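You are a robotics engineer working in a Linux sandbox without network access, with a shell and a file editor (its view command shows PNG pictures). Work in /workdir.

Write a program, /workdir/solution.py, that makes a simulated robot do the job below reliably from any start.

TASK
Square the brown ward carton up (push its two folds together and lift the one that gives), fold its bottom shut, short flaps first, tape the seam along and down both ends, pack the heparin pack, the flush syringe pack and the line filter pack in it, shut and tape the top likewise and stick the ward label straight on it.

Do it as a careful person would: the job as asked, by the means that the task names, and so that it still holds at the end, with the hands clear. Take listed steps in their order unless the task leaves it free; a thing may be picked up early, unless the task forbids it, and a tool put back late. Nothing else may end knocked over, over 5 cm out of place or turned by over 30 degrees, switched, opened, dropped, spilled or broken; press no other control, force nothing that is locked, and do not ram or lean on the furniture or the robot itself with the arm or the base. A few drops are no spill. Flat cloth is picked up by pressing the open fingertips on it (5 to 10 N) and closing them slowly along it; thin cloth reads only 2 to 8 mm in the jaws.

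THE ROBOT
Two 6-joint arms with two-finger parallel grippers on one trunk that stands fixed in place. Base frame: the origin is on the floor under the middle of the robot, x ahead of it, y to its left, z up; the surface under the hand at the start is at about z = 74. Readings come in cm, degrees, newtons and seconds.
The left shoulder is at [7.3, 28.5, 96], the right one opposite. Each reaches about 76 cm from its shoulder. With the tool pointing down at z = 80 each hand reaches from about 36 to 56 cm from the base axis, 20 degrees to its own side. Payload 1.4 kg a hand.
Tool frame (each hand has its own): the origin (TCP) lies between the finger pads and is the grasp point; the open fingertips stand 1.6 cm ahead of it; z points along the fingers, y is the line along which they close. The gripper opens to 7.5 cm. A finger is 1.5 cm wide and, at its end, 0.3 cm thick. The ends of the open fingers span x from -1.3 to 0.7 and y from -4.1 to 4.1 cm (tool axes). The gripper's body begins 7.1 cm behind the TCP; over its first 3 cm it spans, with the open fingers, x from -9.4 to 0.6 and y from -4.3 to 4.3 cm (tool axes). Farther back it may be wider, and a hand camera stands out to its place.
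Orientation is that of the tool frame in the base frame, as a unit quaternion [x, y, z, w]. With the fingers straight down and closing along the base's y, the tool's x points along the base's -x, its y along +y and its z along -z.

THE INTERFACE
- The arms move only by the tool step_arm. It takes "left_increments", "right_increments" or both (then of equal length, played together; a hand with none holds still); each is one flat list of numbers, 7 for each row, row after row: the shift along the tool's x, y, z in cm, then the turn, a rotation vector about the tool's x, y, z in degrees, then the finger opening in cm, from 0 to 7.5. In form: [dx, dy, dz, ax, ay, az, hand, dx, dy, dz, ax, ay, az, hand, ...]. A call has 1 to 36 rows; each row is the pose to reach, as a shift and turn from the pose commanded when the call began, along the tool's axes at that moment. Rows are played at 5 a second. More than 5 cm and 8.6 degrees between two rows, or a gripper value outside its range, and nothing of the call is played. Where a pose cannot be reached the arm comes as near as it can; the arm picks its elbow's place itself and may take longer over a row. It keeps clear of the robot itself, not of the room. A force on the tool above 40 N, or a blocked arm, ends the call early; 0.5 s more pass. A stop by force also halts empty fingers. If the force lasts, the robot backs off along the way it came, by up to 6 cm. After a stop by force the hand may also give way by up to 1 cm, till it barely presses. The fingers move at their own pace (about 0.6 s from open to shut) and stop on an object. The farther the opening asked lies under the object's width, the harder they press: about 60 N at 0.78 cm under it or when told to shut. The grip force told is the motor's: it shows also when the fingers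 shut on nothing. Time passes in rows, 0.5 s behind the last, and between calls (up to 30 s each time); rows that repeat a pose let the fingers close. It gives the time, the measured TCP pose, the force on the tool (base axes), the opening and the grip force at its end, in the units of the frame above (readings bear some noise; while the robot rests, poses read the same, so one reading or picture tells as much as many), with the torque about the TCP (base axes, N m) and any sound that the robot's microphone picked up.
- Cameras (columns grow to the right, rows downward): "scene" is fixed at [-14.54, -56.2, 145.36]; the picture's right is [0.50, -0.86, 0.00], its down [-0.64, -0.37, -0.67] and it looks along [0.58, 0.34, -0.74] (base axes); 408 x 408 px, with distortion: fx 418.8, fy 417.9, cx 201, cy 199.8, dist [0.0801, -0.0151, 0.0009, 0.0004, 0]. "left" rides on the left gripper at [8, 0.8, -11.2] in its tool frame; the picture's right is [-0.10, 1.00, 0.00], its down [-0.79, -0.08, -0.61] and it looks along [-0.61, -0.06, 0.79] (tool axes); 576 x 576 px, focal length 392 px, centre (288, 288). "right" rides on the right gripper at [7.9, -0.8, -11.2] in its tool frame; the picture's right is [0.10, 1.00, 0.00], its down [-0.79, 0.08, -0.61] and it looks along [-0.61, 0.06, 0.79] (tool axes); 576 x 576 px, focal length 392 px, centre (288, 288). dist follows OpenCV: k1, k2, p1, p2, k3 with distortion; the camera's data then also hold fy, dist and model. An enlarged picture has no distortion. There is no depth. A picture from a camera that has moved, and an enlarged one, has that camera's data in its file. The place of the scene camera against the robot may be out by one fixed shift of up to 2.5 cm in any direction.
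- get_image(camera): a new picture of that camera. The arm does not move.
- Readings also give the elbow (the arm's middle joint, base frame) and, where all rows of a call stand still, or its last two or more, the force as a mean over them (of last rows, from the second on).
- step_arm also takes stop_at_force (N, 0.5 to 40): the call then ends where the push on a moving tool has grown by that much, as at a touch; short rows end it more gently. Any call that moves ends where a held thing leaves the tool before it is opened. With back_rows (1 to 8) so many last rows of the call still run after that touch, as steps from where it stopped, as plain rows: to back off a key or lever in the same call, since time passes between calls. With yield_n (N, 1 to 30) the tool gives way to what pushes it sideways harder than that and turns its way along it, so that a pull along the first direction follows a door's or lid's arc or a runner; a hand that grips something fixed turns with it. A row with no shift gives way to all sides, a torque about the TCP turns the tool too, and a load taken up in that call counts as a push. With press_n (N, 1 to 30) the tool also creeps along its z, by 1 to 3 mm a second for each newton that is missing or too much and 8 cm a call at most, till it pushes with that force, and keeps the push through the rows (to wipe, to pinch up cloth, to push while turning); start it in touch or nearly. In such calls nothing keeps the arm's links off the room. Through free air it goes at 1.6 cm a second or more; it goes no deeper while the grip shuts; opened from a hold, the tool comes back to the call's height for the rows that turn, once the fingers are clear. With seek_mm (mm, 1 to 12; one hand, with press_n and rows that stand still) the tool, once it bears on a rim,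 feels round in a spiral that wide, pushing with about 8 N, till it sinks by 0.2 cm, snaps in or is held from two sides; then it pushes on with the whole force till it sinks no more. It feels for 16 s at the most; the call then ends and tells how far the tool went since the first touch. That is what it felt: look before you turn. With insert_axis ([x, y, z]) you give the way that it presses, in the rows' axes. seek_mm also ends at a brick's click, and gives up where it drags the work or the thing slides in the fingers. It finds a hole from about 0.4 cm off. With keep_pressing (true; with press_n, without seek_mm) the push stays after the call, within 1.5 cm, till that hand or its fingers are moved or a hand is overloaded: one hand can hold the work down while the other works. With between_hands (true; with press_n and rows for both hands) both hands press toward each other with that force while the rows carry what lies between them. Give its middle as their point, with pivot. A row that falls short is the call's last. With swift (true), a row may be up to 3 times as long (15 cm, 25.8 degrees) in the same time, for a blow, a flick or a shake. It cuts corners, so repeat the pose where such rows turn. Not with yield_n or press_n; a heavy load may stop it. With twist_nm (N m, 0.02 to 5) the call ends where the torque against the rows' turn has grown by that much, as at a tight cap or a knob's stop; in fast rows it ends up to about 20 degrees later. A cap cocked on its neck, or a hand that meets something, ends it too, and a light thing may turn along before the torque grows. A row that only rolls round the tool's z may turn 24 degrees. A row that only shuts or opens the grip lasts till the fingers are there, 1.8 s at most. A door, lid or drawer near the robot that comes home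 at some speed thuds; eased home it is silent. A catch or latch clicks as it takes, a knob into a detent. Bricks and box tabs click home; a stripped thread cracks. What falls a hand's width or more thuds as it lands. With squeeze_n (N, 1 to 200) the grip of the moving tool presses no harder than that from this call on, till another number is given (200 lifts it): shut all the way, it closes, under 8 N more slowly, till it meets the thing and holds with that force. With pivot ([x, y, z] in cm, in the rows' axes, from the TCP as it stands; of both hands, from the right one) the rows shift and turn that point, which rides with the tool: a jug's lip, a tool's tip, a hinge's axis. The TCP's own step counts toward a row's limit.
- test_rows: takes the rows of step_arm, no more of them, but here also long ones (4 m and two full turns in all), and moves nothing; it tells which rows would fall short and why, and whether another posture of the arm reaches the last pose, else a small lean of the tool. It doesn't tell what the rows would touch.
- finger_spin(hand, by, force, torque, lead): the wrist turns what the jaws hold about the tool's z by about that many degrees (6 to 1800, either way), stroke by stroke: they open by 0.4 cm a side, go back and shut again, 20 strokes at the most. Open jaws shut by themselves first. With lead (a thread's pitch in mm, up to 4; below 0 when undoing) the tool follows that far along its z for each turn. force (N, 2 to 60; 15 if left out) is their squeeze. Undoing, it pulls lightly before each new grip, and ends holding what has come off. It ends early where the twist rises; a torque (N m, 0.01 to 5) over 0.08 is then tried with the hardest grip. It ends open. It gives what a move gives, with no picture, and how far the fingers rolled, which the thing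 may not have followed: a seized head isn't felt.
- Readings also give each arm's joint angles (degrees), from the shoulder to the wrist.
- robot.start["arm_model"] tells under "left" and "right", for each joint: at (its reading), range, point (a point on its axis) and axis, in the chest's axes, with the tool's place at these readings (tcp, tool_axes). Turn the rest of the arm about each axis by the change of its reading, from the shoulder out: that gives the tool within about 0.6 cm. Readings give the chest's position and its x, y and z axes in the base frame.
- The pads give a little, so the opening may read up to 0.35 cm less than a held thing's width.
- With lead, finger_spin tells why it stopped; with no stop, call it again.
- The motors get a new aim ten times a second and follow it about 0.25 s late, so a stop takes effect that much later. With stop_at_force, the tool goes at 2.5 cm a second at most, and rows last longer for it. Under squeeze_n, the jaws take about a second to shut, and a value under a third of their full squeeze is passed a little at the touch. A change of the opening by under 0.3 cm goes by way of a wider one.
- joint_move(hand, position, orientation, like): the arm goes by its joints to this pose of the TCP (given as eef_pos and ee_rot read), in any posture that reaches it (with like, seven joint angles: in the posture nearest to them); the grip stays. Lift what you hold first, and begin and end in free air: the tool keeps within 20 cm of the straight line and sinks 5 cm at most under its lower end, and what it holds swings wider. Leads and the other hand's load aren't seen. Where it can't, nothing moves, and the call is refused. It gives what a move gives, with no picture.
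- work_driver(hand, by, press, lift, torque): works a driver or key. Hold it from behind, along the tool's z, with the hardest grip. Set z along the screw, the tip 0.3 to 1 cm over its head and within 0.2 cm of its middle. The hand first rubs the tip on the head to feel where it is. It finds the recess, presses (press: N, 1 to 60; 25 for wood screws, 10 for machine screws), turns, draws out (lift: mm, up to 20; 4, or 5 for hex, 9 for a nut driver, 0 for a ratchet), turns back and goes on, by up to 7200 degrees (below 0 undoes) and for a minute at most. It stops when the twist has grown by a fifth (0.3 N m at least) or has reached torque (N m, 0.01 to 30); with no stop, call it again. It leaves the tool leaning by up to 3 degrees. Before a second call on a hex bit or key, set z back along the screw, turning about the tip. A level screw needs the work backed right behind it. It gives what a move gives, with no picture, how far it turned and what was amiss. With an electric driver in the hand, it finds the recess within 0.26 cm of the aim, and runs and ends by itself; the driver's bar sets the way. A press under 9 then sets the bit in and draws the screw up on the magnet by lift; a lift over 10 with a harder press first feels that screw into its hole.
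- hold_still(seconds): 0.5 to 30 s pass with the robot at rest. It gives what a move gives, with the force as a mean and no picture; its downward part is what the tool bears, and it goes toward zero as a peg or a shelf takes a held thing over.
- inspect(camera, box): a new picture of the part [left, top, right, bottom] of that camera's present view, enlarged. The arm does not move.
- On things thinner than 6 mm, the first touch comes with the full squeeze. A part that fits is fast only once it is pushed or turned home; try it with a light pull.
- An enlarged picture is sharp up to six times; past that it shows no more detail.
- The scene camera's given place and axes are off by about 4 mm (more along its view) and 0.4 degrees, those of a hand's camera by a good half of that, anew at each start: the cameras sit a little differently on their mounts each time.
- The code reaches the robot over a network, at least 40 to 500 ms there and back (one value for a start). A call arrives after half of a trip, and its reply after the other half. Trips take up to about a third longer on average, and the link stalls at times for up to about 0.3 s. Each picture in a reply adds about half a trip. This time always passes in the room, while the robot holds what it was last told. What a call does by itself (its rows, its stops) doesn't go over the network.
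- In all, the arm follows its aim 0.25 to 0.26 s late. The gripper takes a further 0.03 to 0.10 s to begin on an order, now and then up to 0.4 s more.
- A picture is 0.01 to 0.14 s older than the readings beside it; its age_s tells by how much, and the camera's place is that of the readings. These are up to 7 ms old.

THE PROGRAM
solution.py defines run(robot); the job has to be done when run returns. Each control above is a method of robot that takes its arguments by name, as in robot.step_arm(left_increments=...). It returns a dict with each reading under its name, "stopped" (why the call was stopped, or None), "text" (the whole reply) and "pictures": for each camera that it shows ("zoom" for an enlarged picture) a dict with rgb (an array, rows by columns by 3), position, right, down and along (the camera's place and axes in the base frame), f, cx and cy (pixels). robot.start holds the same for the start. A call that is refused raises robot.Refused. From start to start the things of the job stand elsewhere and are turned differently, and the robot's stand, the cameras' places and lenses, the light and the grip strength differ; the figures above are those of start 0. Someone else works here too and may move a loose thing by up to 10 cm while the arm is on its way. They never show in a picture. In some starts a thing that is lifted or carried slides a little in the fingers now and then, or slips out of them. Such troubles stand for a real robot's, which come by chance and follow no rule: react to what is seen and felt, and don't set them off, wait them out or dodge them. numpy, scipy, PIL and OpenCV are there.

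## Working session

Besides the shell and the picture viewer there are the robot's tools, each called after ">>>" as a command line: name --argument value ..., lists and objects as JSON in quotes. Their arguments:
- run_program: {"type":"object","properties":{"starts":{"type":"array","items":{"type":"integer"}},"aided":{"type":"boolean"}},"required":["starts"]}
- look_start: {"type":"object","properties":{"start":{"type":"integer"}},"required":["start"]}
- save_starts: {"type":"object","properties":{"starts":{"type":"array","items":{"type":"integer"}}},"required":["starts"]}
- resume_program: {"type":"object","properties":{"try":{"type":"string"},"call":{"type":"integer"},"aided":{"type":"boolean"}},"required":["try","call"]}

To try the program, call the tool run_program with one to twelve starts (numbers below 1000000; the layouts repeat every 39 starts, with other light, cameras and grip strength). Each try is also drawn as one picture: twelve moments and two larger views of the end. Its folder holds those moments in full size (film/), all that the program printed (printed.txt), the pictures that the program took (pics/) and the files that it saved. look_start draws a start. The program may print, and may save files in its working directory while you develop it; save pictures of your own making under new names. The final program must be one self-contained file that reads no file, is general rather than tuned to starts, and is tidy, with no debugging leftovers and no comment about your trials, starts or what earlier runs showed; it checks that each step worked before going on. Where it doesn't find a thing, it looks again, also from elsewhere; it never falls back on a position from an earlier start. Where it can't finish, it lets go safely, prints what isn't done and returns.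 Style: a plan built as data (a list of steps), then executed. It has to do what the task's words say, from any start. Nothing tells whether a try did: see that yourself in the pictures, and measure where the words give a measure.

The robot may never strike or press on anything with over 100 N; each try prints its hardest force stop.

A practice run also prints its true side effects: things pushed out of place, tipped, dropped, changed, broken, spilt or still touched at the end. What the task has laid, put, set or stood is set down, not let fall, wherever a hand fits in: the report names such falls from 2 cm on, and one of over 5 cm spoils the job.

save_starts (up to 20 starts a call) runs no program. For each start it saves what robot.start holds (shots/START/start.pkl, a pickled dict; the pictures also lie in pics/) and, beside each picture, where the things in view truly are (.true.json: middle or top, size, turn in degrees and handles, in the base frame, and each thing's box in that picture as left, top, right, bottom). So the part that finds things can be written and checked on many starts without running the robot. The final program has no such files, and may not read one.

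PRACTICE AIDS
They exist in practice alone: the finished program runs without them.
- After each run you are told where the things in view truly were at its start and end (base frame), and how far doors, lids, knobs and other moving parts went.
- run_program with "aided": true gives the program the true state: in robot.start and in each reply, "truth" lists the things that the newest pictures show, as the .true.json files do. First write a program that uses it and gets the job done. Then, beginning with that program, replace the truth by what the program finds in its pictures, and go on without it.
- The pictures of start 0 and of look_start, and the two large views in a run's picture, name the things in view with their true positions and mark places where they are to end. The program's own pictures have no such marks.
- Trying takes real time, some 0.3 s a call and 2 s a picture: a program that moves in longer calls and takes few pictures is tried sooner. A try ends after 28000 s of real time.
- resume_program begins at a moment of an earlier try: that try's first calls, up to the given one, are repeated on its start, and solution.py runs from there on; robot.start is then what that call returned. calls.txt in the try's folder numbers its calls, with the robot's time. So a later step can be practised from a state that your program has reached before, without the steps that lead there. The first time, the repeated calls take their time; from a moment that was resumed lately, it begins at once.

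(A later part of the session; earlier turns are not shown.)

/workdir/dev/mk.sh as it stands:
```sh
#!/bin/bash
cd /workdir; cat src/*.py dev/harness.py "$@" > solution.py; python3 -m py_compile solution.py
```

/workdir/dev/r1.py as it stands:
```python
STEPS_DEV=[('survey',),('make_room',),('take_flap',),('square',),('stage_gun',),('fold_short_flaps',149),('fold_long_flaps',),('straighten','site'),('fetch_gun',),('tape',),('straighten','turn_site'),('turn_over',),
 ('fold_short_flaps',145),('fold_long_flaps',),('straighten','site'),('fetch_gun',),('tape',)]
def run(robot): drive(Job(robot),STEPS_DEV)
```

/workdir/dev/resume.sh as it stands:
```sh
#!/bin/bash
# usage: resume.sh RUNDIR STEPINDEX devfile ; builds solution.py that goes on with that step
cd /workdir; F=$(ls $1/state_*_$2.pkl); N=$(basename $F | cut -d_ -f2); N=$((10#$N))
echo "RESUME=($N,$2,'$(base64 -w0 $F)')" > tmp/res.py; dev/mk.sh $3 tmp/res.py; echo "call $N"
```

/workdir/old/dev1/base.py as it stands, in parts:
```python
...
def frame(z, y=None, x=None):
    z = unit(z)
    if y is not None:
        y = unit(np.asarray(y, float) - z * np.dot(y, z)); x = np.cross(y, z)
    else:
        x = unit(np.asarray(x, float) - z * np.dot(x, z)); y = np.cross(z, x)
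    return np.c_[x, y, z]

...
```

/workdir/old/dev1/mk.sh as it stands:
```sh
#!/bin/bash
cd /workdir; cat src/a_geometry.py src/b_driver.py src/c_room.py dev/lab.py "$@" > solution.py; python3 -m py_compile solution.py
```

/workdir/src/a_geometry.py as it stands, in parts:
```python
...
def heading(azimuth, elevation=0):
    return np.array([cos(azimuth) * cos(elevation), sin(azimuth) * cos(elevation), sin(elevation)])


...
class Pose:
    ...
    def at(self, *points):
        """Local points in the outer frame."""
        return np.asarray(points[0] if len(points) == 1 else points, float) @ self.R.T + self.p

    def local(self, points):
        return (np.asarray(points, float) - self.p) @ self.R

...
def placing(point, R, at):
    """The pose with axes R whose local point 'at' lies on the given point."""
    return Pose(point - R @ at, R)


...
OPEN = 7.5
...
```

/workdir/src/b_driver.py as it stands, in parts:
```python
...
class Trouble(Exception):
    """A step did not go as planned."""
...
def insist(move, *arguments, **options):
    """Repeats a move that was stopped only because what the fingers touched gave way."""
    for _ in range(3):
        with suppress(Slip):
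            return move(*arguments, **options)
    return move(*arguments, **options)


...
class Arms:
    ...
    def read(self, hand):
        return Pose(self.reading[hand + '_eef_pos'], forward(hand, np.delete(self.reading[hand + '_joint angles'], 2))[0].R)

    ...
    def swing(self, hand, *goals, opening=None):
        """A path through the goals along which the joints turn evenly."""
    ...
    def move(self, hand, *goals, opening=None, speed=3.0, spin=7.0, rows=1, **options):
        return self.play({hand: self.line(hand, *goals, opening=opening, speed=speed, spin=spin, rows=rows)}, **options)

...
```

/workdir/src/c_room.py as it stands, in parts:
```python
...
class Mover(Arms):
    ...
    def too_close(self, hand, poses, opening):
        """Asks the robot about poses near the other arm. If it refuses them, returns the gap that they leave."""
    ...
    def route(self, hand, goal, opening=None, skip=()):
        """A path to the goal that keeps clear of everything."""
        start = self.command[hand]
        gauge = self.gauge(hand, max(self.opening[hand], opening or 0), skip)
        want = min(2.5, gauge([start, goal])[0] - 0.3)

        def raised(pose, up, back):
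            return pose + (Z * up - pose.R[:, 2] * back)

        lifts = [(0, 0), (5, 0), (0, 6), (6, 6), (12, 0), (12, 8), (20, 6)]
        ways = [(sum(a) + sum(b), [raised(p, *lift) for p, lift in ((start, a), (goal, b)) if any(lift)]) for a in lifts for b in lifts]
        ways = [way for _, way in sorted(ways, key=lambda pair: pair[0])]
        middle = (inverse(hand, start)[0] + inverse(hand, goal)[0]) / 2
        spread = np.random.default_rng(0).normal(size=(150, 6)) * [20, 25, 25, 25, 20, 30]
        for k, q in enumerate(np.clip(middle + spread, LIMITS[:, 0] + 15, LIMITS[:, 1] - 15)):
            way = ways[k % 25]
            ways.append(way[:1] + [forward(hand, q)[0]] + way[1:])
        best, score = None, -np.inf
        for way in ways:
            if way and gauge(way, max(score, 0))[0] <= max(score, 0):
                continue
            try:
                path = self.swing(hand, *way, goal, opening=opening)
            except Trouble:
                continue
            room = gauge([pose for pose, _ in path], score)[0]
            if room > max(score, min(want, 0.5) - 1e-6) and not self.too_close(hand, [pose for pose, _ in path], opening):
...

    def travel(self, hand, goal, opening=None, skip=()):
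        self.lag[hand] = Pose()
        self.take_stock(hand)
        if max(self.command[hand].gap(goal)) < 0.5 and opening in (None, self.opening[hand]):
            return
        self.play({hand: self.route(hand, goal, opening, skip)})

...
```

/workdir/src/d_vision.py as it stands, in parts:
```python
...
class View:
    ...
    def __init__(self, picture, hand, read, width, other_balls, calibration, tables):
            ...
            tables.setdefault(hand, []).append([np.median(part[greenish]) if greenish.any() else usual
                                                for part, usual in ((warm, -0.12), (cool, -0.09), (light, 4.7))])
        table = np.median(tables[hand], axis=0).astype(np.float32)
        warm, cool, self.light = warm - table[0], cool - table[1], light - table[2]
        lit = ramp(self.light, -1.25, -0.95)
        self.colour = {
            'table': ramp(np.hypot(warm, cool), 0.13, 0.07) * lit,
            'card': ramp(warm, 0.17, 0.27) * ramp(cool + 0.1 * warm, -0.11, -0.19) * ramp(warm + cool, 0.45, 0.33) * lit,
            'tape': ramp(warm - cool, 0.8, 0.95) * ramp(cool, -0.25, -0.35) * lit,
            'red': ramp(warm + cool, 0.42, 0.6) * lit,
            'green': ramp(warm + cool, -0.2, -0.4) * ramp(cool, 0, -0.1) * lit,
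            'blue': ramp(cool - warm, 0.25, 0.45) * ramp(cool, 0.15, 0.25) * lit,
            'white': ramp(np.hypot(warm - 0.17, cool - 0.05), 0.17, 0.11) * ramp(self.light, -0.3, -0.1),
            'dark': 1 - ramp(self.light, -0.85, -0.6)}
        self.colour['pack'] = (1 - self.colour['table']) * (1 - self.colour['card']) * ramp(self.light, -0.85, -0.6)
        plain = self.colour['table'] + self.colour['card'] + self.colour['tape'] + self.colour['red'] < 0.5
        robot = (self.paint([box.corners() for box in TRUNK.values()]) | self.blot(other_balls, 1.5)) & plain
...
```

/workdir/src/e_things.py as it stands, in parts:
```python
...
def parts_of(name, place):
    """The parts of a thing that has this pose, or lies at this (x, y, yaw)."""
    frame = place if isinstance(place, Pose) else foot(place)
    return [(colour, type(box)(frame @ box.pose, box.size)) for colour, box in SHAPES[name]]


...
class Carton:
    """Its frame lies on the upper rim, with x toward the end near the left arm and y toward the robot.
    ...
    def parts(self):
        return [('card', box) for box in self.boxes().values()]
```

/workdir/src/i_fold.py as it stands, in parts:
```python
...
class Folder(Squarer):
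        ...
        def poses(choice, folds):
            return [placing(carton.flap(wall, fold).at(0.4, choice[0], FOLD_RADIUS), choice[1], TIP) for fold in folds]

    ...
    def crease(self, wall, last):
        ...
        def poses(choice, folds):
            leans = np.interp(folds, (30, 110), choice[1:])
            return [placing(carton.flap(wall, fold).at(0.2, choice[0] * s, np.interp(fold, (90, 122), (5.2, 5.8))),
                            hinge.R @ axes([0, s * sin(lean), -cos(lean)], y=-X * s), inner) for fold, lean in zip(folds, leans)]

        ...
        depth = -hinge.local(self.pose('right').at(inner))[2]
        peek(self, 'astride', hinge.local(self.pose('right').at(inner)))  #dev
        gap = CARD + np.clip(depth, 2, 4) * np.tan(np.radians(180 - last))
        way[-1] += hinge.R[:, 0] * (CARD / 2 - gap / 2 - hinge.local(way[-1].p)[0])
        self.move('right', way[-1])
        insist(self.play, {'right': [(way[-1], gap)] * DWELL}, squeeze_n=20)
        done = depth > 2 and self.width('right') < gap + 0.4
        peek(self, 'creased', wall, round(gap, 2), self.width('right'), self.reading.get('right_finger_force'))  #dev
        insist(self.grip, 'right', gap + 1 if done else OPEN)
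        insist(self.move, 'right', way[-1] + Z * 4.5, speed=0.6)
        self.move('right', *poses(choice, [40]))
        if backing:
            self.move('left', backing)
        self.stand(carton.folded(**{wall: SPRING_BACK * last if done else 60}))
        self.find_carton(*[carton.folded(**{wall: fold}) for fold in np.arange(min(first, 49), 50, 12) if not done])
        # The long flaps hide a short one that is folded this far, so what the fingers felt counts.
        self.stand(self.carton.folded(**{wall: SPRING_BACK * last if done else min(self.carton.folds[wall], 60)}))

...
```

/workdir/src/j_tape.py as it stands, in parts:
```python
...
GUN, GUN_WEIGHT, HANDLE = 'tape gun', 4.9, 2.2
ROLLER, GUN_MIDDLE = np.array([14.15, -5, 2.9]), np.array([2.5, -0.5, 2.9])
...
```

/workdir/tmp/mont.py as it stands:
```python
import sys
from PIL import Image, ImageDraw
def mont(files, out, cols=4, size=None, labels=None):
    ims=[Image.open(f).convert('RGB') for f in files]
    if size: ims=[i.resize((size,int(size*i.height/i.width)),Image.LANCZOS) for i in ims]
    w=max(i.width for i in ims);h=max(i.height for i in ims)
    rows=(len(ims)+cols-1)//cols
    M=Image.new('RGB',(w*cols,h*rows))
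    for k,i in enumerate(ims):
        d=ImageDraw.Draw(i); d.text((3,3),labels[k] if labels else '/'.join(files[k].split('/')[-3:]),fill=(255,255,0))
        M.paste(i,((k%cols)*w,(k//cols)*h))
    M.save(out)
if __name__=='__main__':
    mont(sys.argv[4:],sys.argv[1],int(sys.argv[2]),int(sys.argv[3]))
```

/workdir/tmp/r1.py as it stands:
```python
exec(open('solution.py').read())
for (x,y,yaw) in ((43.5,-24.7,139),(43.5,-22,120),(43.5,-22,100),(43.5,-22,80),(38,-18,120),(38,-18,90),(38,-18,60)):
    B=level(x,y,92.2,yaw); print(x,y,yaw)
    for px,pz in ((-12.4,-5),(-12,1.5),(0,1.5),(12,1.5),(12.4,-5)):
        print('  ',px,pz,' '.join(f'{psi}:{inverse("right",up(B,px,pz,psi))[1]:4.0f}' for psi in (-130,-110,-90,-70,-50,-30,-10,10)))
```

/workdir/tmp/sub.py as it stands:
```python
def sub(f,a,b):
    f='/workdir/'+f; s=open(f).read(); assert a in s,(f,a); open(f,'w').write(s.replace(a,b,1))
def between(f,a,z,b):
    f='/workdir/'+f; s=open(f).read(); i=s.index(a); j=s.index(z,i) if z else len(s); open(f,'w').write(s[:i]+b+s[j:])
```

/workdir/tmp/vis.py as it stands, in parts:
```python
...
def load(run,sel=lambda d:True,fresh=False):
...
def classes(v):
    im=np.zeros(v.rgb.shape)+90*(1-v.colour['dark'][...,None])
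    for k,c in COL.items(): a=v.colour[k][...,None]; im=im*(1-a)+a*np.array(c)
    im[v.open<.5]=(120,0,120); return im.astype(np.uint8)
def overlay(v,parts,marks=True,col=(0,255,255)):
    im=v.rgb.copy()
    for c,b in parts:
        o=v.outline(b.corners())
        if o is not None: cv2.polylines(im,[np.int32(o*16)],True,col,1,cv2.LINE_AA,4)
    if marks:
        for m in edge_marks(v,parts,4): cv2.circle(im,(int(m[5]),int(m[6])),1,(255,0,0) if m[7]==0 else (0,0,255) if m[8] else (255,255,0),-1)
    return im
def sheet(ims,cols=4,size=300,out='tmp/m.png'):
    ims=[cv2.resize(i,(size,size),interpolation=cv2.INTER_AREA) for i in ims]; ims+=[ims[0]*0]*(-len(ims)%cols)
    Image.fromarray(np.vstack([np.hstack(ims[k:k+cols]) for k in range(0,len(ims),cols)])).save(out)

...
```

View /workdir/runs/071_start22/film.png

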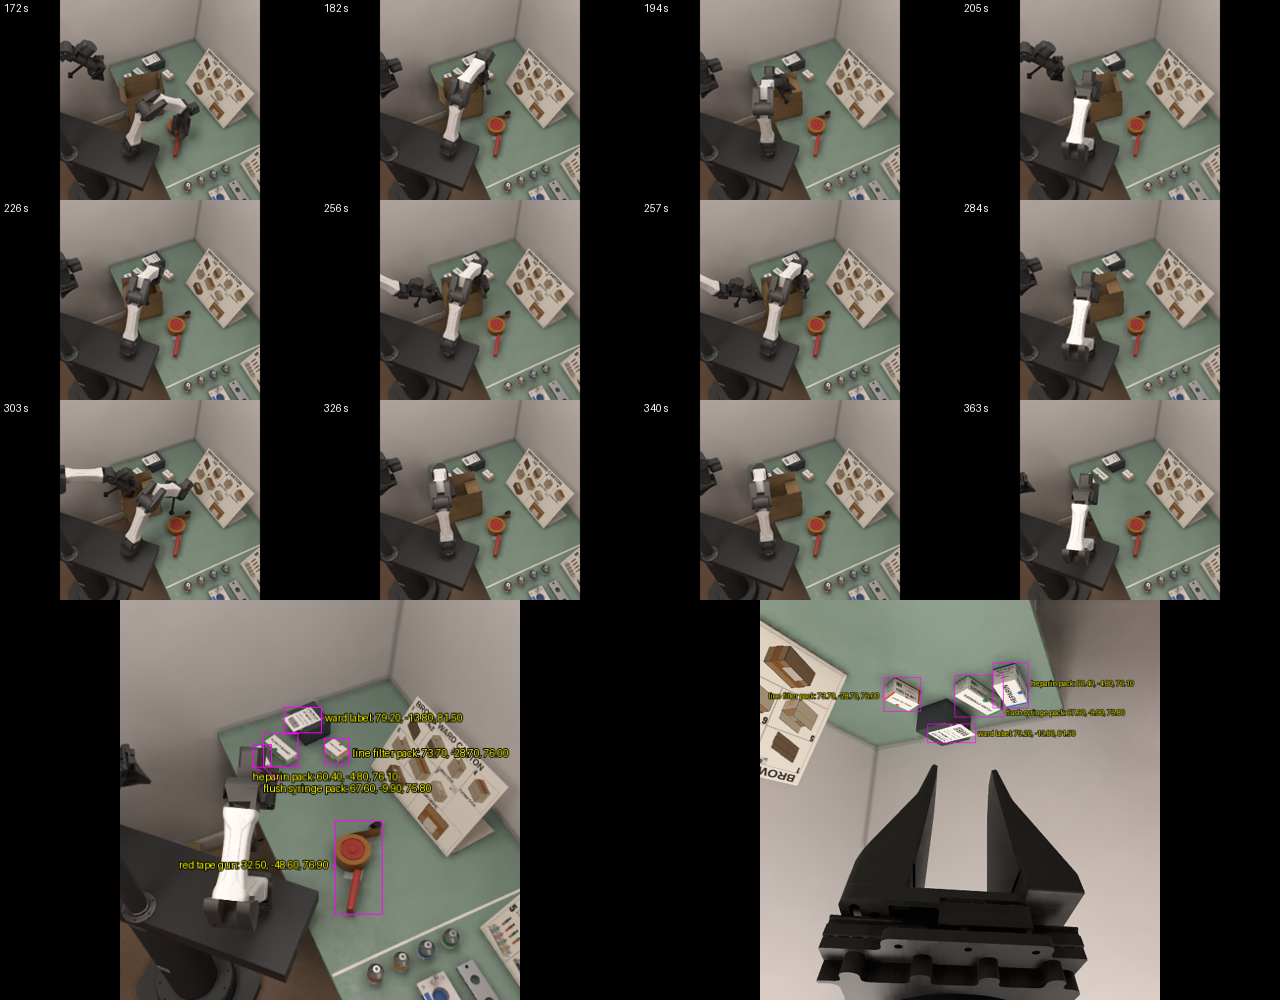

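```bash
cd /workdir; cat > tmp/e1.py <<'E'
from sub import *
sub('src/i_fold.py',"""        insist(self.grip, 'right', gap + 1 if done else OPEN)
        insist(self.move, 'right', way[-1] + Z * 4.5, speed=0.6)
        self.move('right', *poses(choice, [40]))""","""        insist(self.play, {'right': [(way[-1], opening) for opening in np.linspace(gap + 0.5, OPEN, 8)]})
        insist(self.move, 'right', *poses(choice, np.linspace(115, 40, 8)), speed=1.2)""")
E
PYTHONPATH=tmp python3 tmp/e1.py; dev/resume.sh runs/062_start22 5 dev/r1.py
```

```text
call 83
```

>>> resume_program --try "062_start22" --call 83 --aided true

```text
start 22: the program ran to its end; ended at 335 s after 79 calls; force stops 0; side effects: wc box right is still touched; wc box right bottom is still touched; wc box front bottom is still touched; picture: runs/072_start22/film.png
truly, at the start (base frame, cm): brown ward carton middle [51.3, -27.7, 74.2], turned -133.0 degrees; heparin pack middle [60.4, -4.8, 76.1], turned -135.0 degrees; brown ward carton inside top [47.9, -24.5, 81.8], turned -133.0 degrees; flush syringe pack middle [67.6, -9.9, 75.8], turned -116.0 degrees; line filter pack middle [73.7, -28.7, 76.0], turned 63.0 degrees; ward label middle [79.2, -13.8, 81.5], turned -128.0 degrees; brown ward carton back bottom flap middle [34.4, -32.4, 75.1], turned to 0.0 degrees (shut 90.0, open 0.0); brown ward carton back wall middle [41.1, -38.7, 75.1], turned to 178.0 degrees (shut 90.0, open 0.0); brown ward carton front bottom flap middle [44.6, -21.5, 74.2], turned to 0.0 degrees (shut 90.0, open 0.0); brown ward carton left bottom flap middle [47.3, -19.2, 74.8], turned to 0.0 degrees (shut 90.0, open 0.0); red tape gun middle [26.2, -54.9, 76.9], turned -41.0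 degrees; brown ward carton back top flap middle [47.7, -44.9, 75.1], turned to 0.0 degrees (shut 90.0, open 0.0); brown ward carton left wall middle [53.7, -25.2, 74.8], turned to 2.0 degrees (shut 90.0, open 0.0); brown ward carton front top flap middle [58.0, -34.0, 74.2], turned to 0.0 degrees (shut 90.0, open 0.0); brown ward carton left top flap middle [60.1, -31.1, 74.8], turned to 0.0 degrees (shut 90.0, open 0.0)
truly, at the end (base frame, cm): brown ward carton middle [13.1, -17.3, 107.1], turned -80.0 degrees; brown ward carton inside top [21.3, -15.4, 110.2], turned -80.0 degrees; flush syringe pack middle [67.6, -9.9, 75.8], turned -116.0 degrees; line filter pack middle [73.7, -28.7, 76.0], turned 63.0 degrees; ward label middle [79.2, -13.8, 81.5], turned -128.0 degrees; brown ward carton right bottom flap middle [22.6, -26.3, 108.1], turned to 172.0 degrees (shut 90.0, open 0.0); brown ward carton right wall middle [22.5, -27.0, 107.0], turned to 90.8 degrees (shut 90.0, open 0.0); brown ward carton left wall middle [18.5, -5.1, 104.1], turned to 90.8 degrees (shut 90.0, open 0.0); brown ward carton right top flap middle [21.0, -28.3, 98.6], turned to 0.8 degrees (shut 90.0, open 0.0); brown ward carton front bottom flap middle [14.6, -15.9, 116.0], turned to -1.4 degrees (shut 90.0, open 0.0); brown ward carton back bottom flap middle [29.6, -13.3, 112.9], turned to -1.3 degrees (shut 90.0, open 0.0); brown ward carton back wall middle [27.9, -14.8, 104.0], turned to 89.2 degrees (shut 90.0, open 0.0); brown ward carton left bottom flap middle [20.2, -7.9, 110.0], turned to 80.6 degrees (shut 90.0, open 0.0); brown ward carton left top flap middle [17.1, -7.1, 95.7], turned to 8.1 degrees (shut 90.0, open 0.0); brown ward carton front top flap middle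 [11.6, -18.8, 98.2], turned to 1.5 degrees (shut 90.0, open 0.0); red tape gun middle [32.5, -48.6, 76.9], turned 8.0 degrees
truly, parts that move: brown ward carton back bottom flap turns from 90 (shut) to 0 (open) degrees: 0 at the start, -2.1 to 0 on the way, -1.3 at the end; brown ward carton back wall turns from 90 (shut) to 0 (open) degrees: 178 at the start, 87.4 to 178 on the way, 89.2 at the end; brown ward carton front bottom flap turns from 90 (shut) to 0 (open) degrees: 0 at the start, -2.3 to 0 on the way, -1.4 at the end; brown ward carton left bottom flap turns from 90 (shut) to 0 (open) degrees: 0 at the start, -24.2 to 136.5 on the way, 80.6 at the end; brown ward carton back top flap turns from 90 (shut) to 0 (open) degrees: 0 at the start, -0.5 to 4.1 on the way, -0.5 at the end; brown ward carton left wall turns from 90 (shut) to 0 (open) degrees: 2 at the start, 2 to 92.6 on the way, 90.8 at the end; brown ward carton front top flap turns from 90 (shut) to 0 (open) degrees: 0 at the start, -1.7 to 2 on the way, 1.5 at the end; brown ward carton left top flap turns from 90 (shut) to 0 (open) degrees: 0 at the start, 0 to 19.4 on the way, 8.1 at the end
, 86.9] b[48.6, -18.3, 86.9] [35.9, -26.9, 86.9] -51.0 90 bbf=-1 btf=2 fbf=-2 ftf=1 lbf=52 lw=86 rbf=28 rtf=1 rw=86
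   carton [ 41.9 -22.8 128.7  -5.6  28.7  -1.2  28.   -1.8] 200 0.93 ('miss', array([-0.5, -0.2, -0.7]), 'lbf=28 lw=85 rbf=28 rw=85')
   backs [-0.91 -0.   -0.42] [ 0.42  0.   -0.91]
   crease (np.float64(-2.5), 10, 8) (np.float64(1.1413227417125653), 'reach')
#125 astride [-4.62 -2.76 -2.96] l[35.4, -13.3, 86.9] r[49.1, -31.0, 86.9] b[48.5, -17.7, 86.9] [36.0, -26.6, 86.9] -52.0 90 bbf=-1 fbf=-2 ftf=1 lbf=28 lw=87 rbf=128 rw=87
#129 creased far 2.13 2.12 3.3 l[35.2, -13.4, 86.9] r[49.3, -30.8, 86.9] b[48.6, -17.8, 86.9] [35.9, -26.4, 86.9] -51.0 90 bbf=-1 btf=1 fbf=-1 ftf=1 lbf=28 lw=84 rbf=155 rw=84
   carton [ 42.2 -22.9 129.2  -2.6  27.7  -1.5  90.5  -1.7] 222 0.9 ('miss', array([-0.4, -0.3,  0.2]), 'lbf=28 lw=87 rbf=104 rw=87')
   backs [-0.33  0.84 -0.42] [-0.33 -0.52 -0.78]
#146 bent near 0 [-5.65 -0.07 -1.48] l[38.9, -12.0, 89.8] r[50.0, -31.1, 86.7] b[51.1, -17.8, 88.3] [37.8, -25.4, 88.2] -60.0 90 bbf=-1 btf=1 fbf=-1 ftf=2 lbf=136 lw=89 rbf=147 rw=90
   carton [ 40.6 -14.  114.1  -4.7  63.9  -0.6  88.   -2.3] 32 0.15 ('miss', array([18.4,  5.1,  5. ]), 'lbf=81 ltf=5 lw=91 rbf=148 rw=91')
   carton [ 40.7 -14.3 114.2  -3.   27.9  -0.6  87.9  -2. ] 29 0.12 ('miss', array([18.5,  4.8,  5.1]), 'lbf=81 ltf=5 lw=91 rbf=148 rw=91')
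   carton [ 41.8 -15.7 116.   -3.3  39.6  -0.9  87.6  -1.9] 34 0.14 ('miss', array([19.6,  3.3,  6.8]), 'lbf=81 ltf=5 lw=91 rbf=148 rw=91')
   carton [ 36.3 -15.7 142.8  -4.5  64.   -1.9  88.3  -1.6] 27 0.05 ('miss', array([13.5,  2.4, 29.7]), 'lbf=81 ltf=19 lw=87 rbf=148 rw=87')
   carton [ 36.5 -15.6 140.1  -3.2  28.1  -0.1  88.1  -1.9] 31 0.06 ('miss', array([13.7,  2.6, 27.1]), 'lbf=81 ltf=19 lw=87 rbf=148 rw=87')
   carton [ 36.7 -15.1 140.   -2.9  39.4  -0.1  87.2  -2.3] 30 0.06 ('miss', array([14. ,  3. , 26.9]), 'lbf=81 ltf=19 lw=87 rbf=148 rw=87')
   carton [ 33.6 -15.  134.2  -4.4  63.2  -1.3  87.9  -0.5] 44 0.09 ('miss', array([13.2,  1.2, 33. ]), 'lbf=81 ltf=8 lw=92 rbf=171 rw=92')
   carton [ 32.4 -15.  130.2  -3.8  27.7   0.1  87.9  -2. ] 41 0.08 ('miss', array([11.9,  1.1, 28.9]), 'lbf=81 ltf=8 lw=92 rbf=171 rw=92')
   carton [ 32.7 -15.2 130.1  -4.3  39.8   0.6  87.1  -0.7] 39 0.08 ('miss', array([12.2,  1. , 28.9]), 'lbf=81 ltf=8 lw=92 rbf=171 rw=92')
TROUBLE 162 fold_short_flaps the carton is not standing where it was ['fold_short_flaps:1636', 'work_flap:1628', 'bend:1588', 'find_carton:1190']
```

```bash
cd /workdir; grep -n "!" runs/072_start22/printed.txt | cut -c1-250; sed -n 126,147p runs/072_start22/calls.txt | tr '\n' ';'; ls runs/072_start22/pics | grep png | tr '\n' ' '
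```

```text
126 260.6 s step_arm;127 265.5 s step_arm;128 271.1 s step_arm;129 271.4 s get_image;130 274.2 s step_arm;131 276.6 s step_arm;132 277.7 s step_arm;133 280.5 s step_arm;134 280.7 s get_image;135 283.7 s step_arm;136 283.9 s get_image;137 286.7 s step_arm;138 290.1 s step_arm;139 291.4 s step_arm;140 292.4 s step_arm;141 294.0 s step_arm;142 296.9 s step_arm;143 297.9 s step_arm;144 306.0 s step_arm;145 310.0 s step_arm;146 310.3 s get_image;147 313.2 s step_arm;107_right.png 114_scene.png 118_scene.png 123_left.png 126_right.png 134_scene.png 137_scene.png 142_left.png 144_right.png 155_scene.png 159_scene.png 164_left.png 166_right.png 178_scene.png 182_left.png 184_right.png 186_left.png 190_right.png 193_left.png 195_right.png 
```

View /workdir/runs/072_start22/film.png

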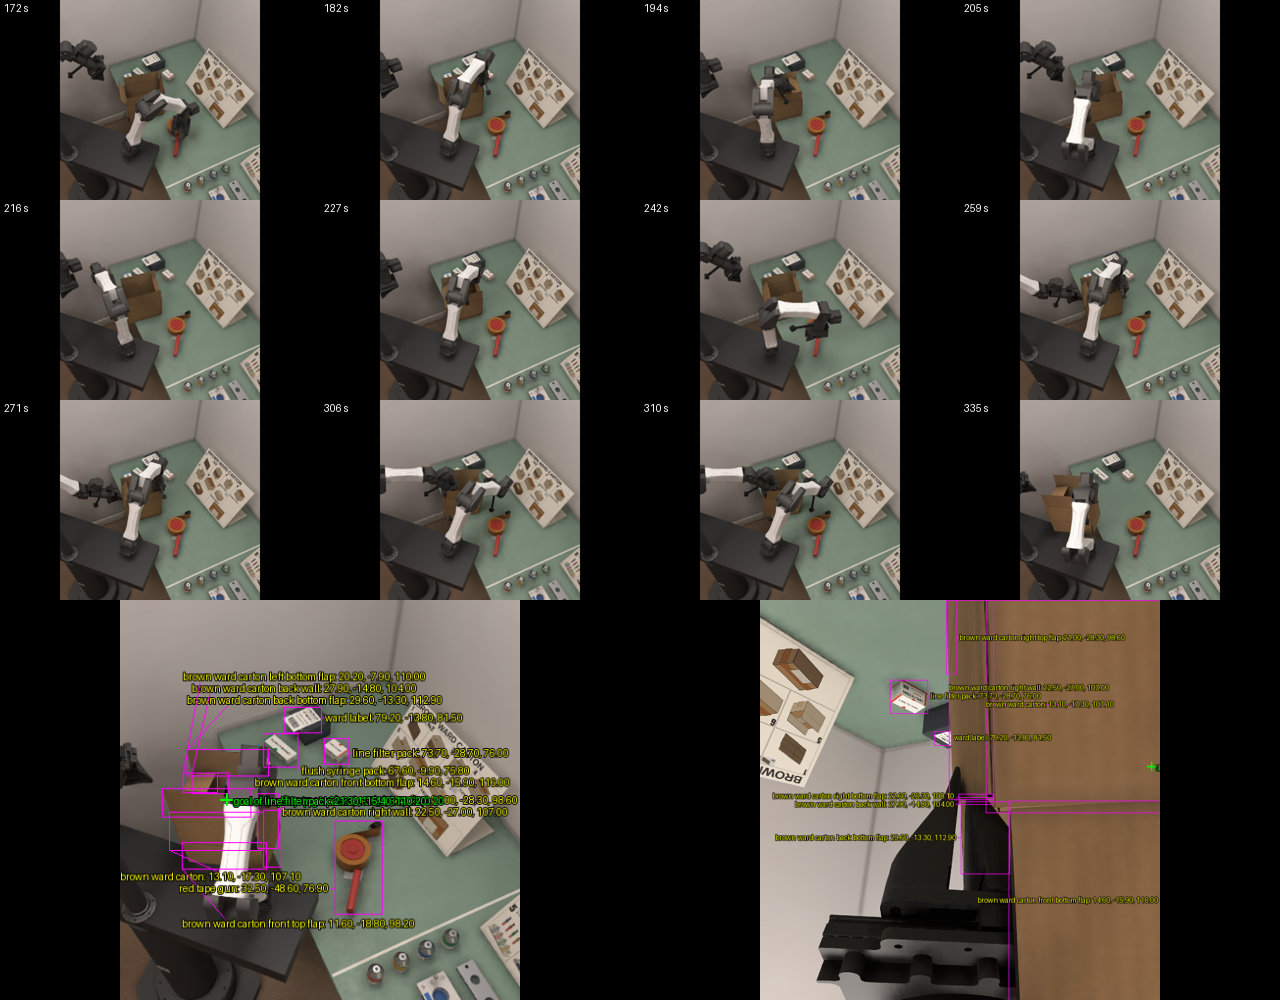

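```bash
cd /workdir; python3 tmp/mont.py tmp/m.png 3 400 runs/072_start22/pics/{164_left,166_right,178_scene}.png
```

```text
(no output)
```

View /workdir/tmp/m.png

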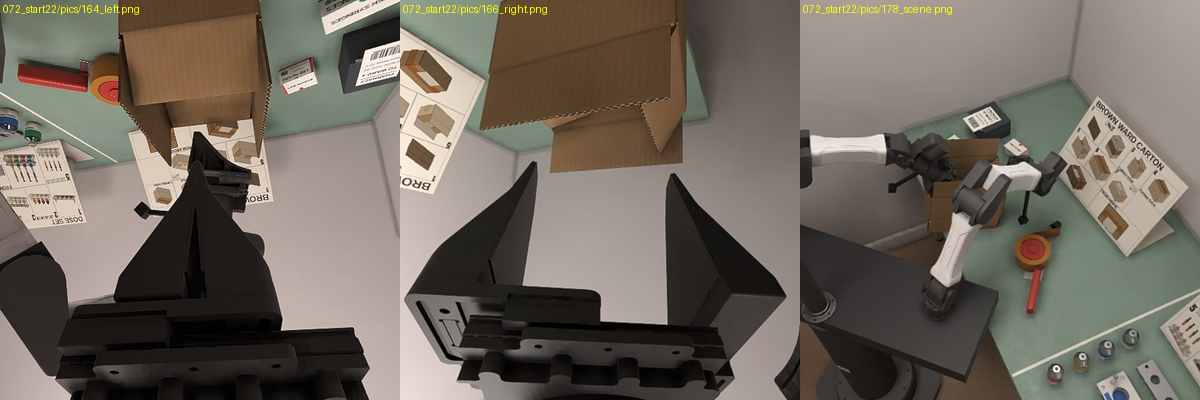

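```bash
cd /workdir; cat > tmp/e1.py <<'E'
from sub import *
between('src/c_room.py', "        start = self.command[hand]\n        gauge = self.gauge(hand, max(", "        def raised(", '''        start, opening = self.command[hand], self.opening[hand] if opening is None else opening
        gauge = self.gauge(hand, opening, skip)
        ends = [(pose.p, gauge([pose])[0] - 0.3) for pose in (start, goal)]
        want = np.clip(min(room for _, room in ends), 1.2, 2.5)

        def clearance(poses, floor):
            """Near its ends a way may be as tight as they are."""
            least = 99
            for pose in poses:
                room = gauge([pose])[0]
                if room < min(there + 0.2 * max(0, np.linalg.norm(pose.p - end) - 2) for end, there in ends) or room > 2.5:
                    least = min(least, room)
                if least <= floor:
                    break
            return least

''')
between('src/c_room.py', "        best, score = None, -np.inf\n", "    def travel(", '''        best, score = None, 0.3
        for way in ways:
            if clearance(way, score) <= score:
                continue
            try:
                path = self.swing(hand, *way, goal, opening=opening)
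            except Trouble:
                continue
            room = clearance([pose for pose, _ in path], score)
            if room > score and not self.too_close(hand, [pose for pose, _ in path], opening):
                best, score = path, room
            if score >= want:
                break
        if best is None:
            raise Trouble('no free way for the %s hand (%s)' % (hand, gauge([start, goal])[1]))
        return [(start, opening)] * 5 * (opening < self.opening[hand] - 1) + best

''')
sub('src/c_room.py'," or room > 2.5:",":")
E
PYTHONPATH=tmp python3 tmp/e1.py; dev/mk.sh dev/r1.py; python3 dev/dry.py 2 7 11 13 & python3 dev/dry.py 27 23 30 34; wait
```

```text
Traceback (most recent call last):
  File "/workdir/dev/dry.py", line 38, in <module>
    with contextlib.redirect_stdout(sys.stdout if verbose else out): drive(f.job,STEPS_DEV)
                                                                     ~~~~~^^^^^^^^^^^^^^^^^
  File "<string>", line 2028, in drive
  File "<string>", line 1647, in fold_short_flaps
  File "<string>", line 1640, in work_flap
  File "<string>", line 1632, in crease
  File "<string>", line 18, in find_carton
  File "<string>", line 834, in watch
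  File "<string>", line 583, in travel
  File "<string>", line 576, in route
TypeError: can't multiply sequence by non-int of type 'numpy.bool'
Traceback (most recent call last):
  File "/workdir/dev/dry.py", line 38, in <module>
    with contextlib.redirect_stdout(sys.stdout if verbose else out): drive(f.job,STEPS_DEV)
                                                                     ~~~~~^^^^^^^^^^^^^^^^^
  File "<string>", line 2028, in drive
  File "<string>", line 1647, in fold_short_flaps
  File "<string>", line 1640, in work_flap
  File "<string>", line 1632, in crease
  File "<string>", line 18, in find_carton
  File "<string>", line 834, in watch
  File "<string>", line 583, in travel
  File "<string>", line 576, in route
TypeError: can't multiply sequence by non-int of type 'numpy.bool'
```

```bash
cd /workdir; sed -i 's/\* 5 \* (opening < self.opening\[hand\] - 1) + best/* (5 if opening < self.opening[hand] - 1 else 0) + best/' src/c_room.py; dev/mk.sh dev/r1.py; python3 dev/dry.py 2 7 11 13 & python3 dev/dry.py 27 23 30 34; wait
```

```text
2 [ 41. -24. 124.] 315 7 36s 1  tape:1871 r arm -1.6|tape:1871 r arm -1.8
27 [ 41. -24. 124.] 308 7 39s 0  tape:1871 r arm -1.6|tape:1871 r arm -1.8
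7 [ 41. -24. 124.] 317 7 47s 3  tape:1871 r arm -1.6|tape:1871 r arm -1.8
23 [ 41. -24. 124.] 319 6 47s 2  tape:1871 r arm -1.5|tape:1871 r arm -1.7
11 [ 41. -24. 124.] 320 7 47s 2  take:1703 r crossbar -1.7|turn_gun:1748 r crossbar -1.7|tape:1871 r arm -1.6|tape:1871 r arm -1.7
30 [ 39.5 -18.  124. ] 314 7 46s 1  take:1703 r crossbar -1.7|turn_gun:1748 r crossbar -1.0|tape:1871 r arm -0.1|roll:25 r arm -0.3|roll:25 r arm -0.2|roll:25 r arm -0.1|tape:1871 r arm -1.6
13 [ 38.  -16.5 124. ] 52 0 38s 3 TROUBLE 52 stage_gun there is no place to lay the tape gun ready ['stage_gun:1772'] 
34 [ 41. -24. 124.] 309 7 39s 0  tape:1871 r arm -1.6|tape:1871 r arm -1.8
```

```bash
cd /workdir; dev/resume.sh runs/062_start22 5 dev/r1.py
```

```text
call 83
```

>>> resume_program --try "062_start22" --call 83 --aided true

```text
start 22: the program ran to its end; ended at 641 s after 182 calls; force stops 0; side effects: none; picture: runs/073_start22/film.png
truly, at the start (base frame, cm): brown ward carton middle [51.3, -27.7, 74.2], turned -133.0 degrees; heparin pack middle [60.4, -4.8, 76.1], turned -135.0 degrees; brown ward carton inside top [47.9, -24.5, 81.8], turned -133.0 degrees; flush syringe pack middle [67.6, -9.9, 75.8], turned -116.0 degrees; line filter pack middle [73.7, -28.7, 76.0], turned 63.0 degrees; ward label middle [79.2, -13.8, 81.5], turned -128.0 degrees; brown ward carton back bottom flap middle [34.4, -32.4, 75.1], turned to 0.0 degrees (shut 90.0, open 0.0); brown ward carton back wall middle [41.1, -38.7, 75.1], turned to 178.0 degrees (shut 90.0, open 0.0); brown ward carton front bottom flap middle [44.6, -21.5, 74.2], turned to 0.0 degrees (shut 90.0, open 0.0); brown ward carton left bottom flap middle [47.3, -19.2, 74.8], turned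 to 0.0 degrees (shut 90.0, open 0.0); red tape gun middle [26.2, -54.9, 76.9], turned -41.0 degrees; brown ward carton back top flap middle [47.7, -44.9, 75.1], turned to 0.0 degrees (shut 90.0, open 0.0); brown ward carton left wall middle [53.7, -25.2, 74.8], turned to 2.0 degrees (shut 90.0, open 0.0); brown ward carton front top flap middle [58.0, -34.0, 74.2], turned to 0.0 degrees (shut 90.0, open 0.0); brown ward carton left top flap middle [60.1, -31.1, 74.8], turned to 0.0 degrees (shut 90.0, open 0.0)
truly, at the end (base frame, cm): brown ward carton middle [35.8, -25.8, 86.9], turned -56.0 degrees; heparin pack middle [60.4, -4.8, 76.1], turned -135.0 degrees; brown ward carton inside top [42.1, -21.5, 91.6], turned -56.0 degrees; flush syringe pack middle [67.6, -9.9, 75.8], turned -116.0 degrees; line filter pack middle [73.7, -28.7, 76.0], turned 63.0 degrees; ward label middle [79.2, -13.8, 81.5], turned -128.0 degrees; red tape gun middle [32.2, -48.8, 76.9], turned 9.0 degrees; yellow band vial middle [8.8, -69.6, 77.5], turned -105.0 degrees; red band vial middle [3.3, -64.1, 77.5], turned -145.0 degrees; blue band vial middle [14.4, -75.2, 77.5], turned -165.0 degrees; brown ward carton left bottom flap middle [38.1, -15.8, 91.8], turned to 91.0 degrees (shut 90.0, open 0.0); brown ward carton front top flap middle [35.8, -25.8, 77.8], turned to 0.3 degrees (shut 90.0, open 0.0); brown ward carton left wall middle [36.1, -12.5, 86.9], turned to 87.4 degrees (shut 90.0, open 0.0); green band vial middle [19.9, -80.7, 77.5], turned -125.0 degrees; brown ward carton right wall middle [48.6, -31.1, 86.9], turned to 87.4 degrees (shut 90.0, open 0.0); brown ward carton front bottom flap middle [38.1, -24.3, 94.8], turned to 47.1 degrees (shut 90.0, open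 0.0)
truly, parts that move: brown ward carton back bottom flap turns from 90 (shut) to 0 (open) degrees: 0 at the start, -2.2 to 81.5 on the way, 46.7 at the end; brown ward carton back wall turns from 90 (shut) to 0 (open) degrees: 178 at the start, 92.5 to 178 on the way, 92.6 at the end; brown ward carton front bottom flap turns from 90 (shut) to 0 (open) degrees: 0 at the start, -2.1 to 82.3 on the way, 47.1 at the end; brown ward carton left bottom flap turns from 90 (shut) to 0 (open) degrees: 0 at the start, -23.6 to 152.2 on the way, 91 at the end; brown ward carton back top flap turns from 90 (shut) to 0 (open) degrees: 0 at the start, -0.3 to 3.1 on the way, 1.5 at the end; brown ward carton left wall turns from 90 (shut) to 0 (open) degrees: 2 at the start, 2 to 87.5 on the way, 87.4 at the end; brown ward carton front top flap turns from 90 (shut) to 0 (open) degrees: 0 at the start, 0 to 1.6 on the way, 0.3 at the end; brown ward carton left top flap turns from 90 (shut) to 0 (open) degrees: 0 at the start, 0 to 0.3 on the way, 0.3 at the end
f=115 lw=87 rbf=93 rw=87
   carton [ 42.  -22.8 129.5  -2.4  64.5  -1.   89.3  -2.5] 209 0.94 ('miss', array([-0.4, -0.4, -0.3]), 'lbf=68 lw=87 rbf=93 rw=87')
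   crease (np.float64(-2.0), 0, 4) (np.float64(1.1450560285298128), 'carton inner flap')
#150 astride [-4.6   2.14 -2.86] l[35.3, -13.9, 86.9] r[49.6, -31.1, 86.9] b[48.6, -17.8, 86.9] [36.3, -27.1, 86.9] -50.0 90 bbf=-1 btf=1 fbf=-1 ftf=1 lbf=128 lw=87 rbf=93 rw=87
#153 creased near 2.07 2.13 3.6 l[35.4, -13.6, 86.9] r[49.2, -31.2, 86.9] b[48.5, -17.9, 86.9] [36.1, -26.9, 86.9] -52.0 90 bbf=-1 btf=1 fbf=-1 ftf=1 lbf=152 lw=88 rbf=93 rw=88
   carton [ 41.2 -22.4 124.8  -2.6  88.2  -0.5  90.6  -0.8] 234 0.94 ('miss', array([-0.5, -0.4, -0.4]), 'lbf=94 lw=87 rbf=93 rw=87')
== 5 fold_short_flaps #159 247s 
#166 pinched outer [0.  9.3 5.8] [-0.   -0.97 -0.26] l[35.3, -12.7, 86.9] r[48.1, -31.0, 86.9] b[48.2, -17.7, 86.9] [35.2, -26.0, 86.9] -55.0 90 btf=1 fbf=-1 ftf=1 lbf=94 lw=87 rbf=93 rw=87
#169 twisted 83 l[35.5, -13.1, 86.9] r[48.3, -31.4, 87.1] b[48.4, -18.2, 87.0] [35.4, -26.4, 87.0] -55.0 90 bbf=82 btf=1 fbf=-1 ftf=1 lbf=92 lw=87 rbf=93 rw=87
   carton [ 41.5 -22.4 124.1  -2.1  89.4  -0.5  90.4  46.8] 263 0.95 ('miss', array([-0.3, -0.2, -0.5]), 'bbf=47 lbf=91 lw=87 rbf=93 rw=87')
#183 pinched inner [ 0.  -9.3  5.8] [ 0.    0.97 -0.26] l[36.0, -12.8, 86.9] r[48.5, -31.3, 86.9] b[48.8, -18.0, 86.9] [35.7, -26.1, 86.9] -56.0 90 bbf=47 btf=1 fbf=-1 ftf=1 lbf=91 lw=87 rbf=93 rw=87
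#186 twisted 83 l[36.0, -12.6, 86.9] r[48.5, -31.2, 87.1] b[48.8, -17.9, 87.0] [35.7, -25.9, 87.0] -56.0 90 bbf=47 fbf=82 lbf=91 lw=87 rbf=93 rtf=1 rw=87
   carton [ 41.8 -22.1 123.7  -2.2  87.9  45.7  89.4  46.3] 258 0.94 ('miss', array([-0.5, -0.3, -0.2]), 'bbf=47 fbf=47 lbf=91 lw=87 rbf=93 rw=87')
== 6 fold_long_flaps #193 98s 
== 7 straighten #193 0s 
   gun in hand [-2.4  -0.2   0.   -0.75  0.   -0.38] [-1.7   0.11  0.01  0.06 -0.54  0.43] [0.4  0.37 0.4  1.42 1.17 1.4 ] 29 0.37 [ 0.08 -0.1  -0.01] 
   gun in hand [-2.4  -0.2   0.   -1.5   0.   -1.12] [-1.67  0.11 -0.06  0.07 -0.08  0.44] [0.36 0.37 0.4  1.41 1.15 1.38] 29 0.37 [ 0.09 -0.08 -0.02] 
   gun in hand [-1.8   0.1   0.   -1.88  0.    0.  ] [-1.68  0.13 -0.    0.02 -0.15  0.49] [0.36 0.37 0.39 1.42 1.14 1.38] 34 0.42 [ 0.1  -0.09 -0.07] 
   gun in hand [-1.8   0.1   0.    0.    0.    0.38] [-1.6   0.12 -0.05  0.12 -0.69  0.46] [0.35 0.37 0.41 1.43 1.26 1.39] 30 0.38 [ 0.1  -0.1  -0.05] 
TROUBLE 265 fetch_gun the tape gun could not be taken ['fetch_gun:1824']
```

```bash
cd /workdir; cat tmp/env.py; cat > tmp/t.py <<'E'
exec(open('/workdir/tmp/vis.py').read())
V=load('runs/073_start22',lambda d:d['step']=='fetch_gun' and d['hand']=='left')
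print([(v.rec['n'],v.rec['fresh']) for v in V][:2]); v=V[0]
print(v.T['red tape gun'])
sheet([v.rgb,classes(v)],2,576)
E
python3 tmp/t.py
```

```text
import sys,pickle,os
os.chdir('/workdir')
import glob as _g
exec(''.join(open(f).read() for f in sorted(_g.glob('src/*.py'))))
np.set_printoptions(precision=2, suppress=True, linewidth=190)
[(206, ['brown ward carton', 'heparin pack', 'inside', 'flush syringe pack', 'line filter pack', 'ward label', 'red tape gun', 'back bottom flap', 'front bottom flap', 'left bottom flap', 'right bottom flap', 'back wall', 'right wall', 'front top flap', 'right top flap']), (224, ['brown ward carton', 'heparin pack', 'inside', 'flush syringe pack', 'line filter pack', 'ward label', 'red tape gun', 'back bottom flap', 'front bottom flap', 'left bottom flap', 'right bottom flap', 'back wall', 'right wall', 'front top flap', 'right top flap'])]
{'name': 'red tape gun', 'centre': [43.5, -23.4, 116.1], 'size': [30.7, 12.5, 5.8], 'yaw': -55.0, 'tilt': 91, 'foot_top_z': [99.5, 132.6], 'handles': [[40.4, -18.9, 123.9]]}
```

View /workdir/tmp/m.png

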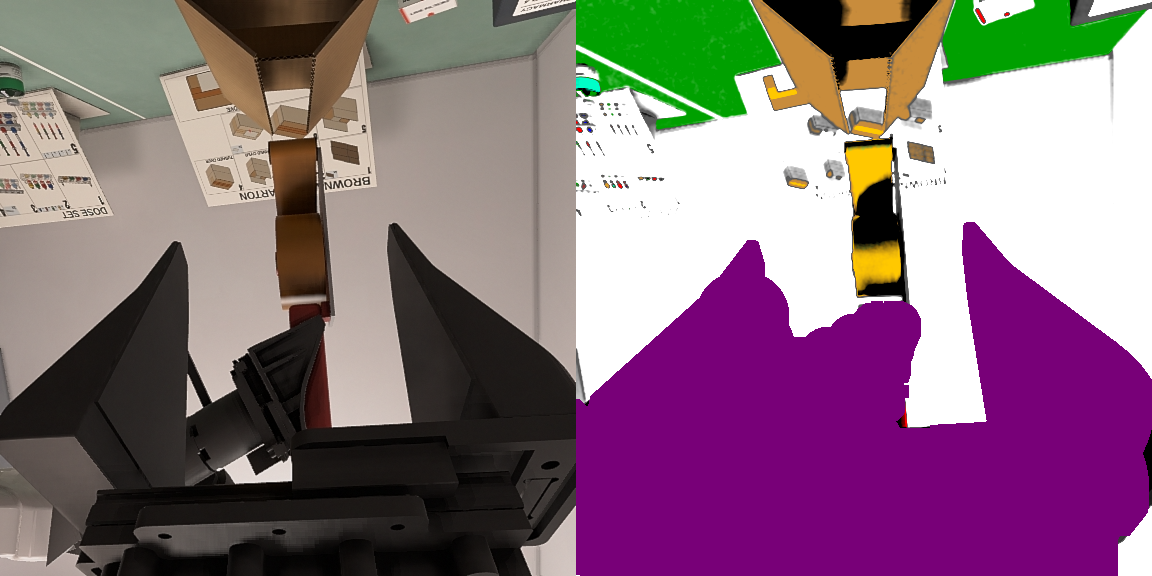

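```bash
cd /workdir; sed -i "s/'tape': ramp(warm - cool, 0.8, 0.95) \* ramp(cool, -0.25, -0.35) \* lit,/'tape': ramp(warm - cool, 0.8, 0.95) * ramp(cool, -0.25, -0.35) * ramp(self.light, -2.3, -2),/" src/d_vision.py; cat > tmp/t.py <<'E'
exec(open('/workdir/tmp/vis.py').read())
V=load('runs/073_start22',lambda d:d['step']=='fetch_gun' and d['hand']=='left')
v=V[0]; C=Carton(*v.rec['job'][1])
R=np.column_stack([heading(180,-65),heading(180,25),Y]); G=C.frame@placing(np.array([-4,0,9.5]),R,ROLLER)
print(G.at(0,0,2.9),v.T['red tape gun']['centre'],C.frame.local(G.at(0,0,2.9))-C.frame.local(v.T['red tape gun']['centre']), C.frame.local(v.camera.p))
a=overlay(v,parts_of(GUN,G)+C.parts()); crop=lambda i:i[60:360,150:450]
print(v.rgb[200:300:8,300])
sheet([crop(a),crop(classes(v))],2,600)
E
python3 tmp/t.py
```

```text
[ 43.26 -24.18 116.24] [43.5, -23.4, 116.1] [-0.52  0.63  0.14] [40.44  0.09 18.42]
[[ 34  16   3]
 [ 27  11   2]
 [ 57  28   3]
 [ 68  36   7]
 [ 70  39  10]
 [ 74  42  14]
 [ 83  47  17]
 [ 90  53  23]
 [ 89  52  24]
 [ 85  51  25]
 [ 71  43  24]
 [ 51  28  13]
 [104  91  83]]
```

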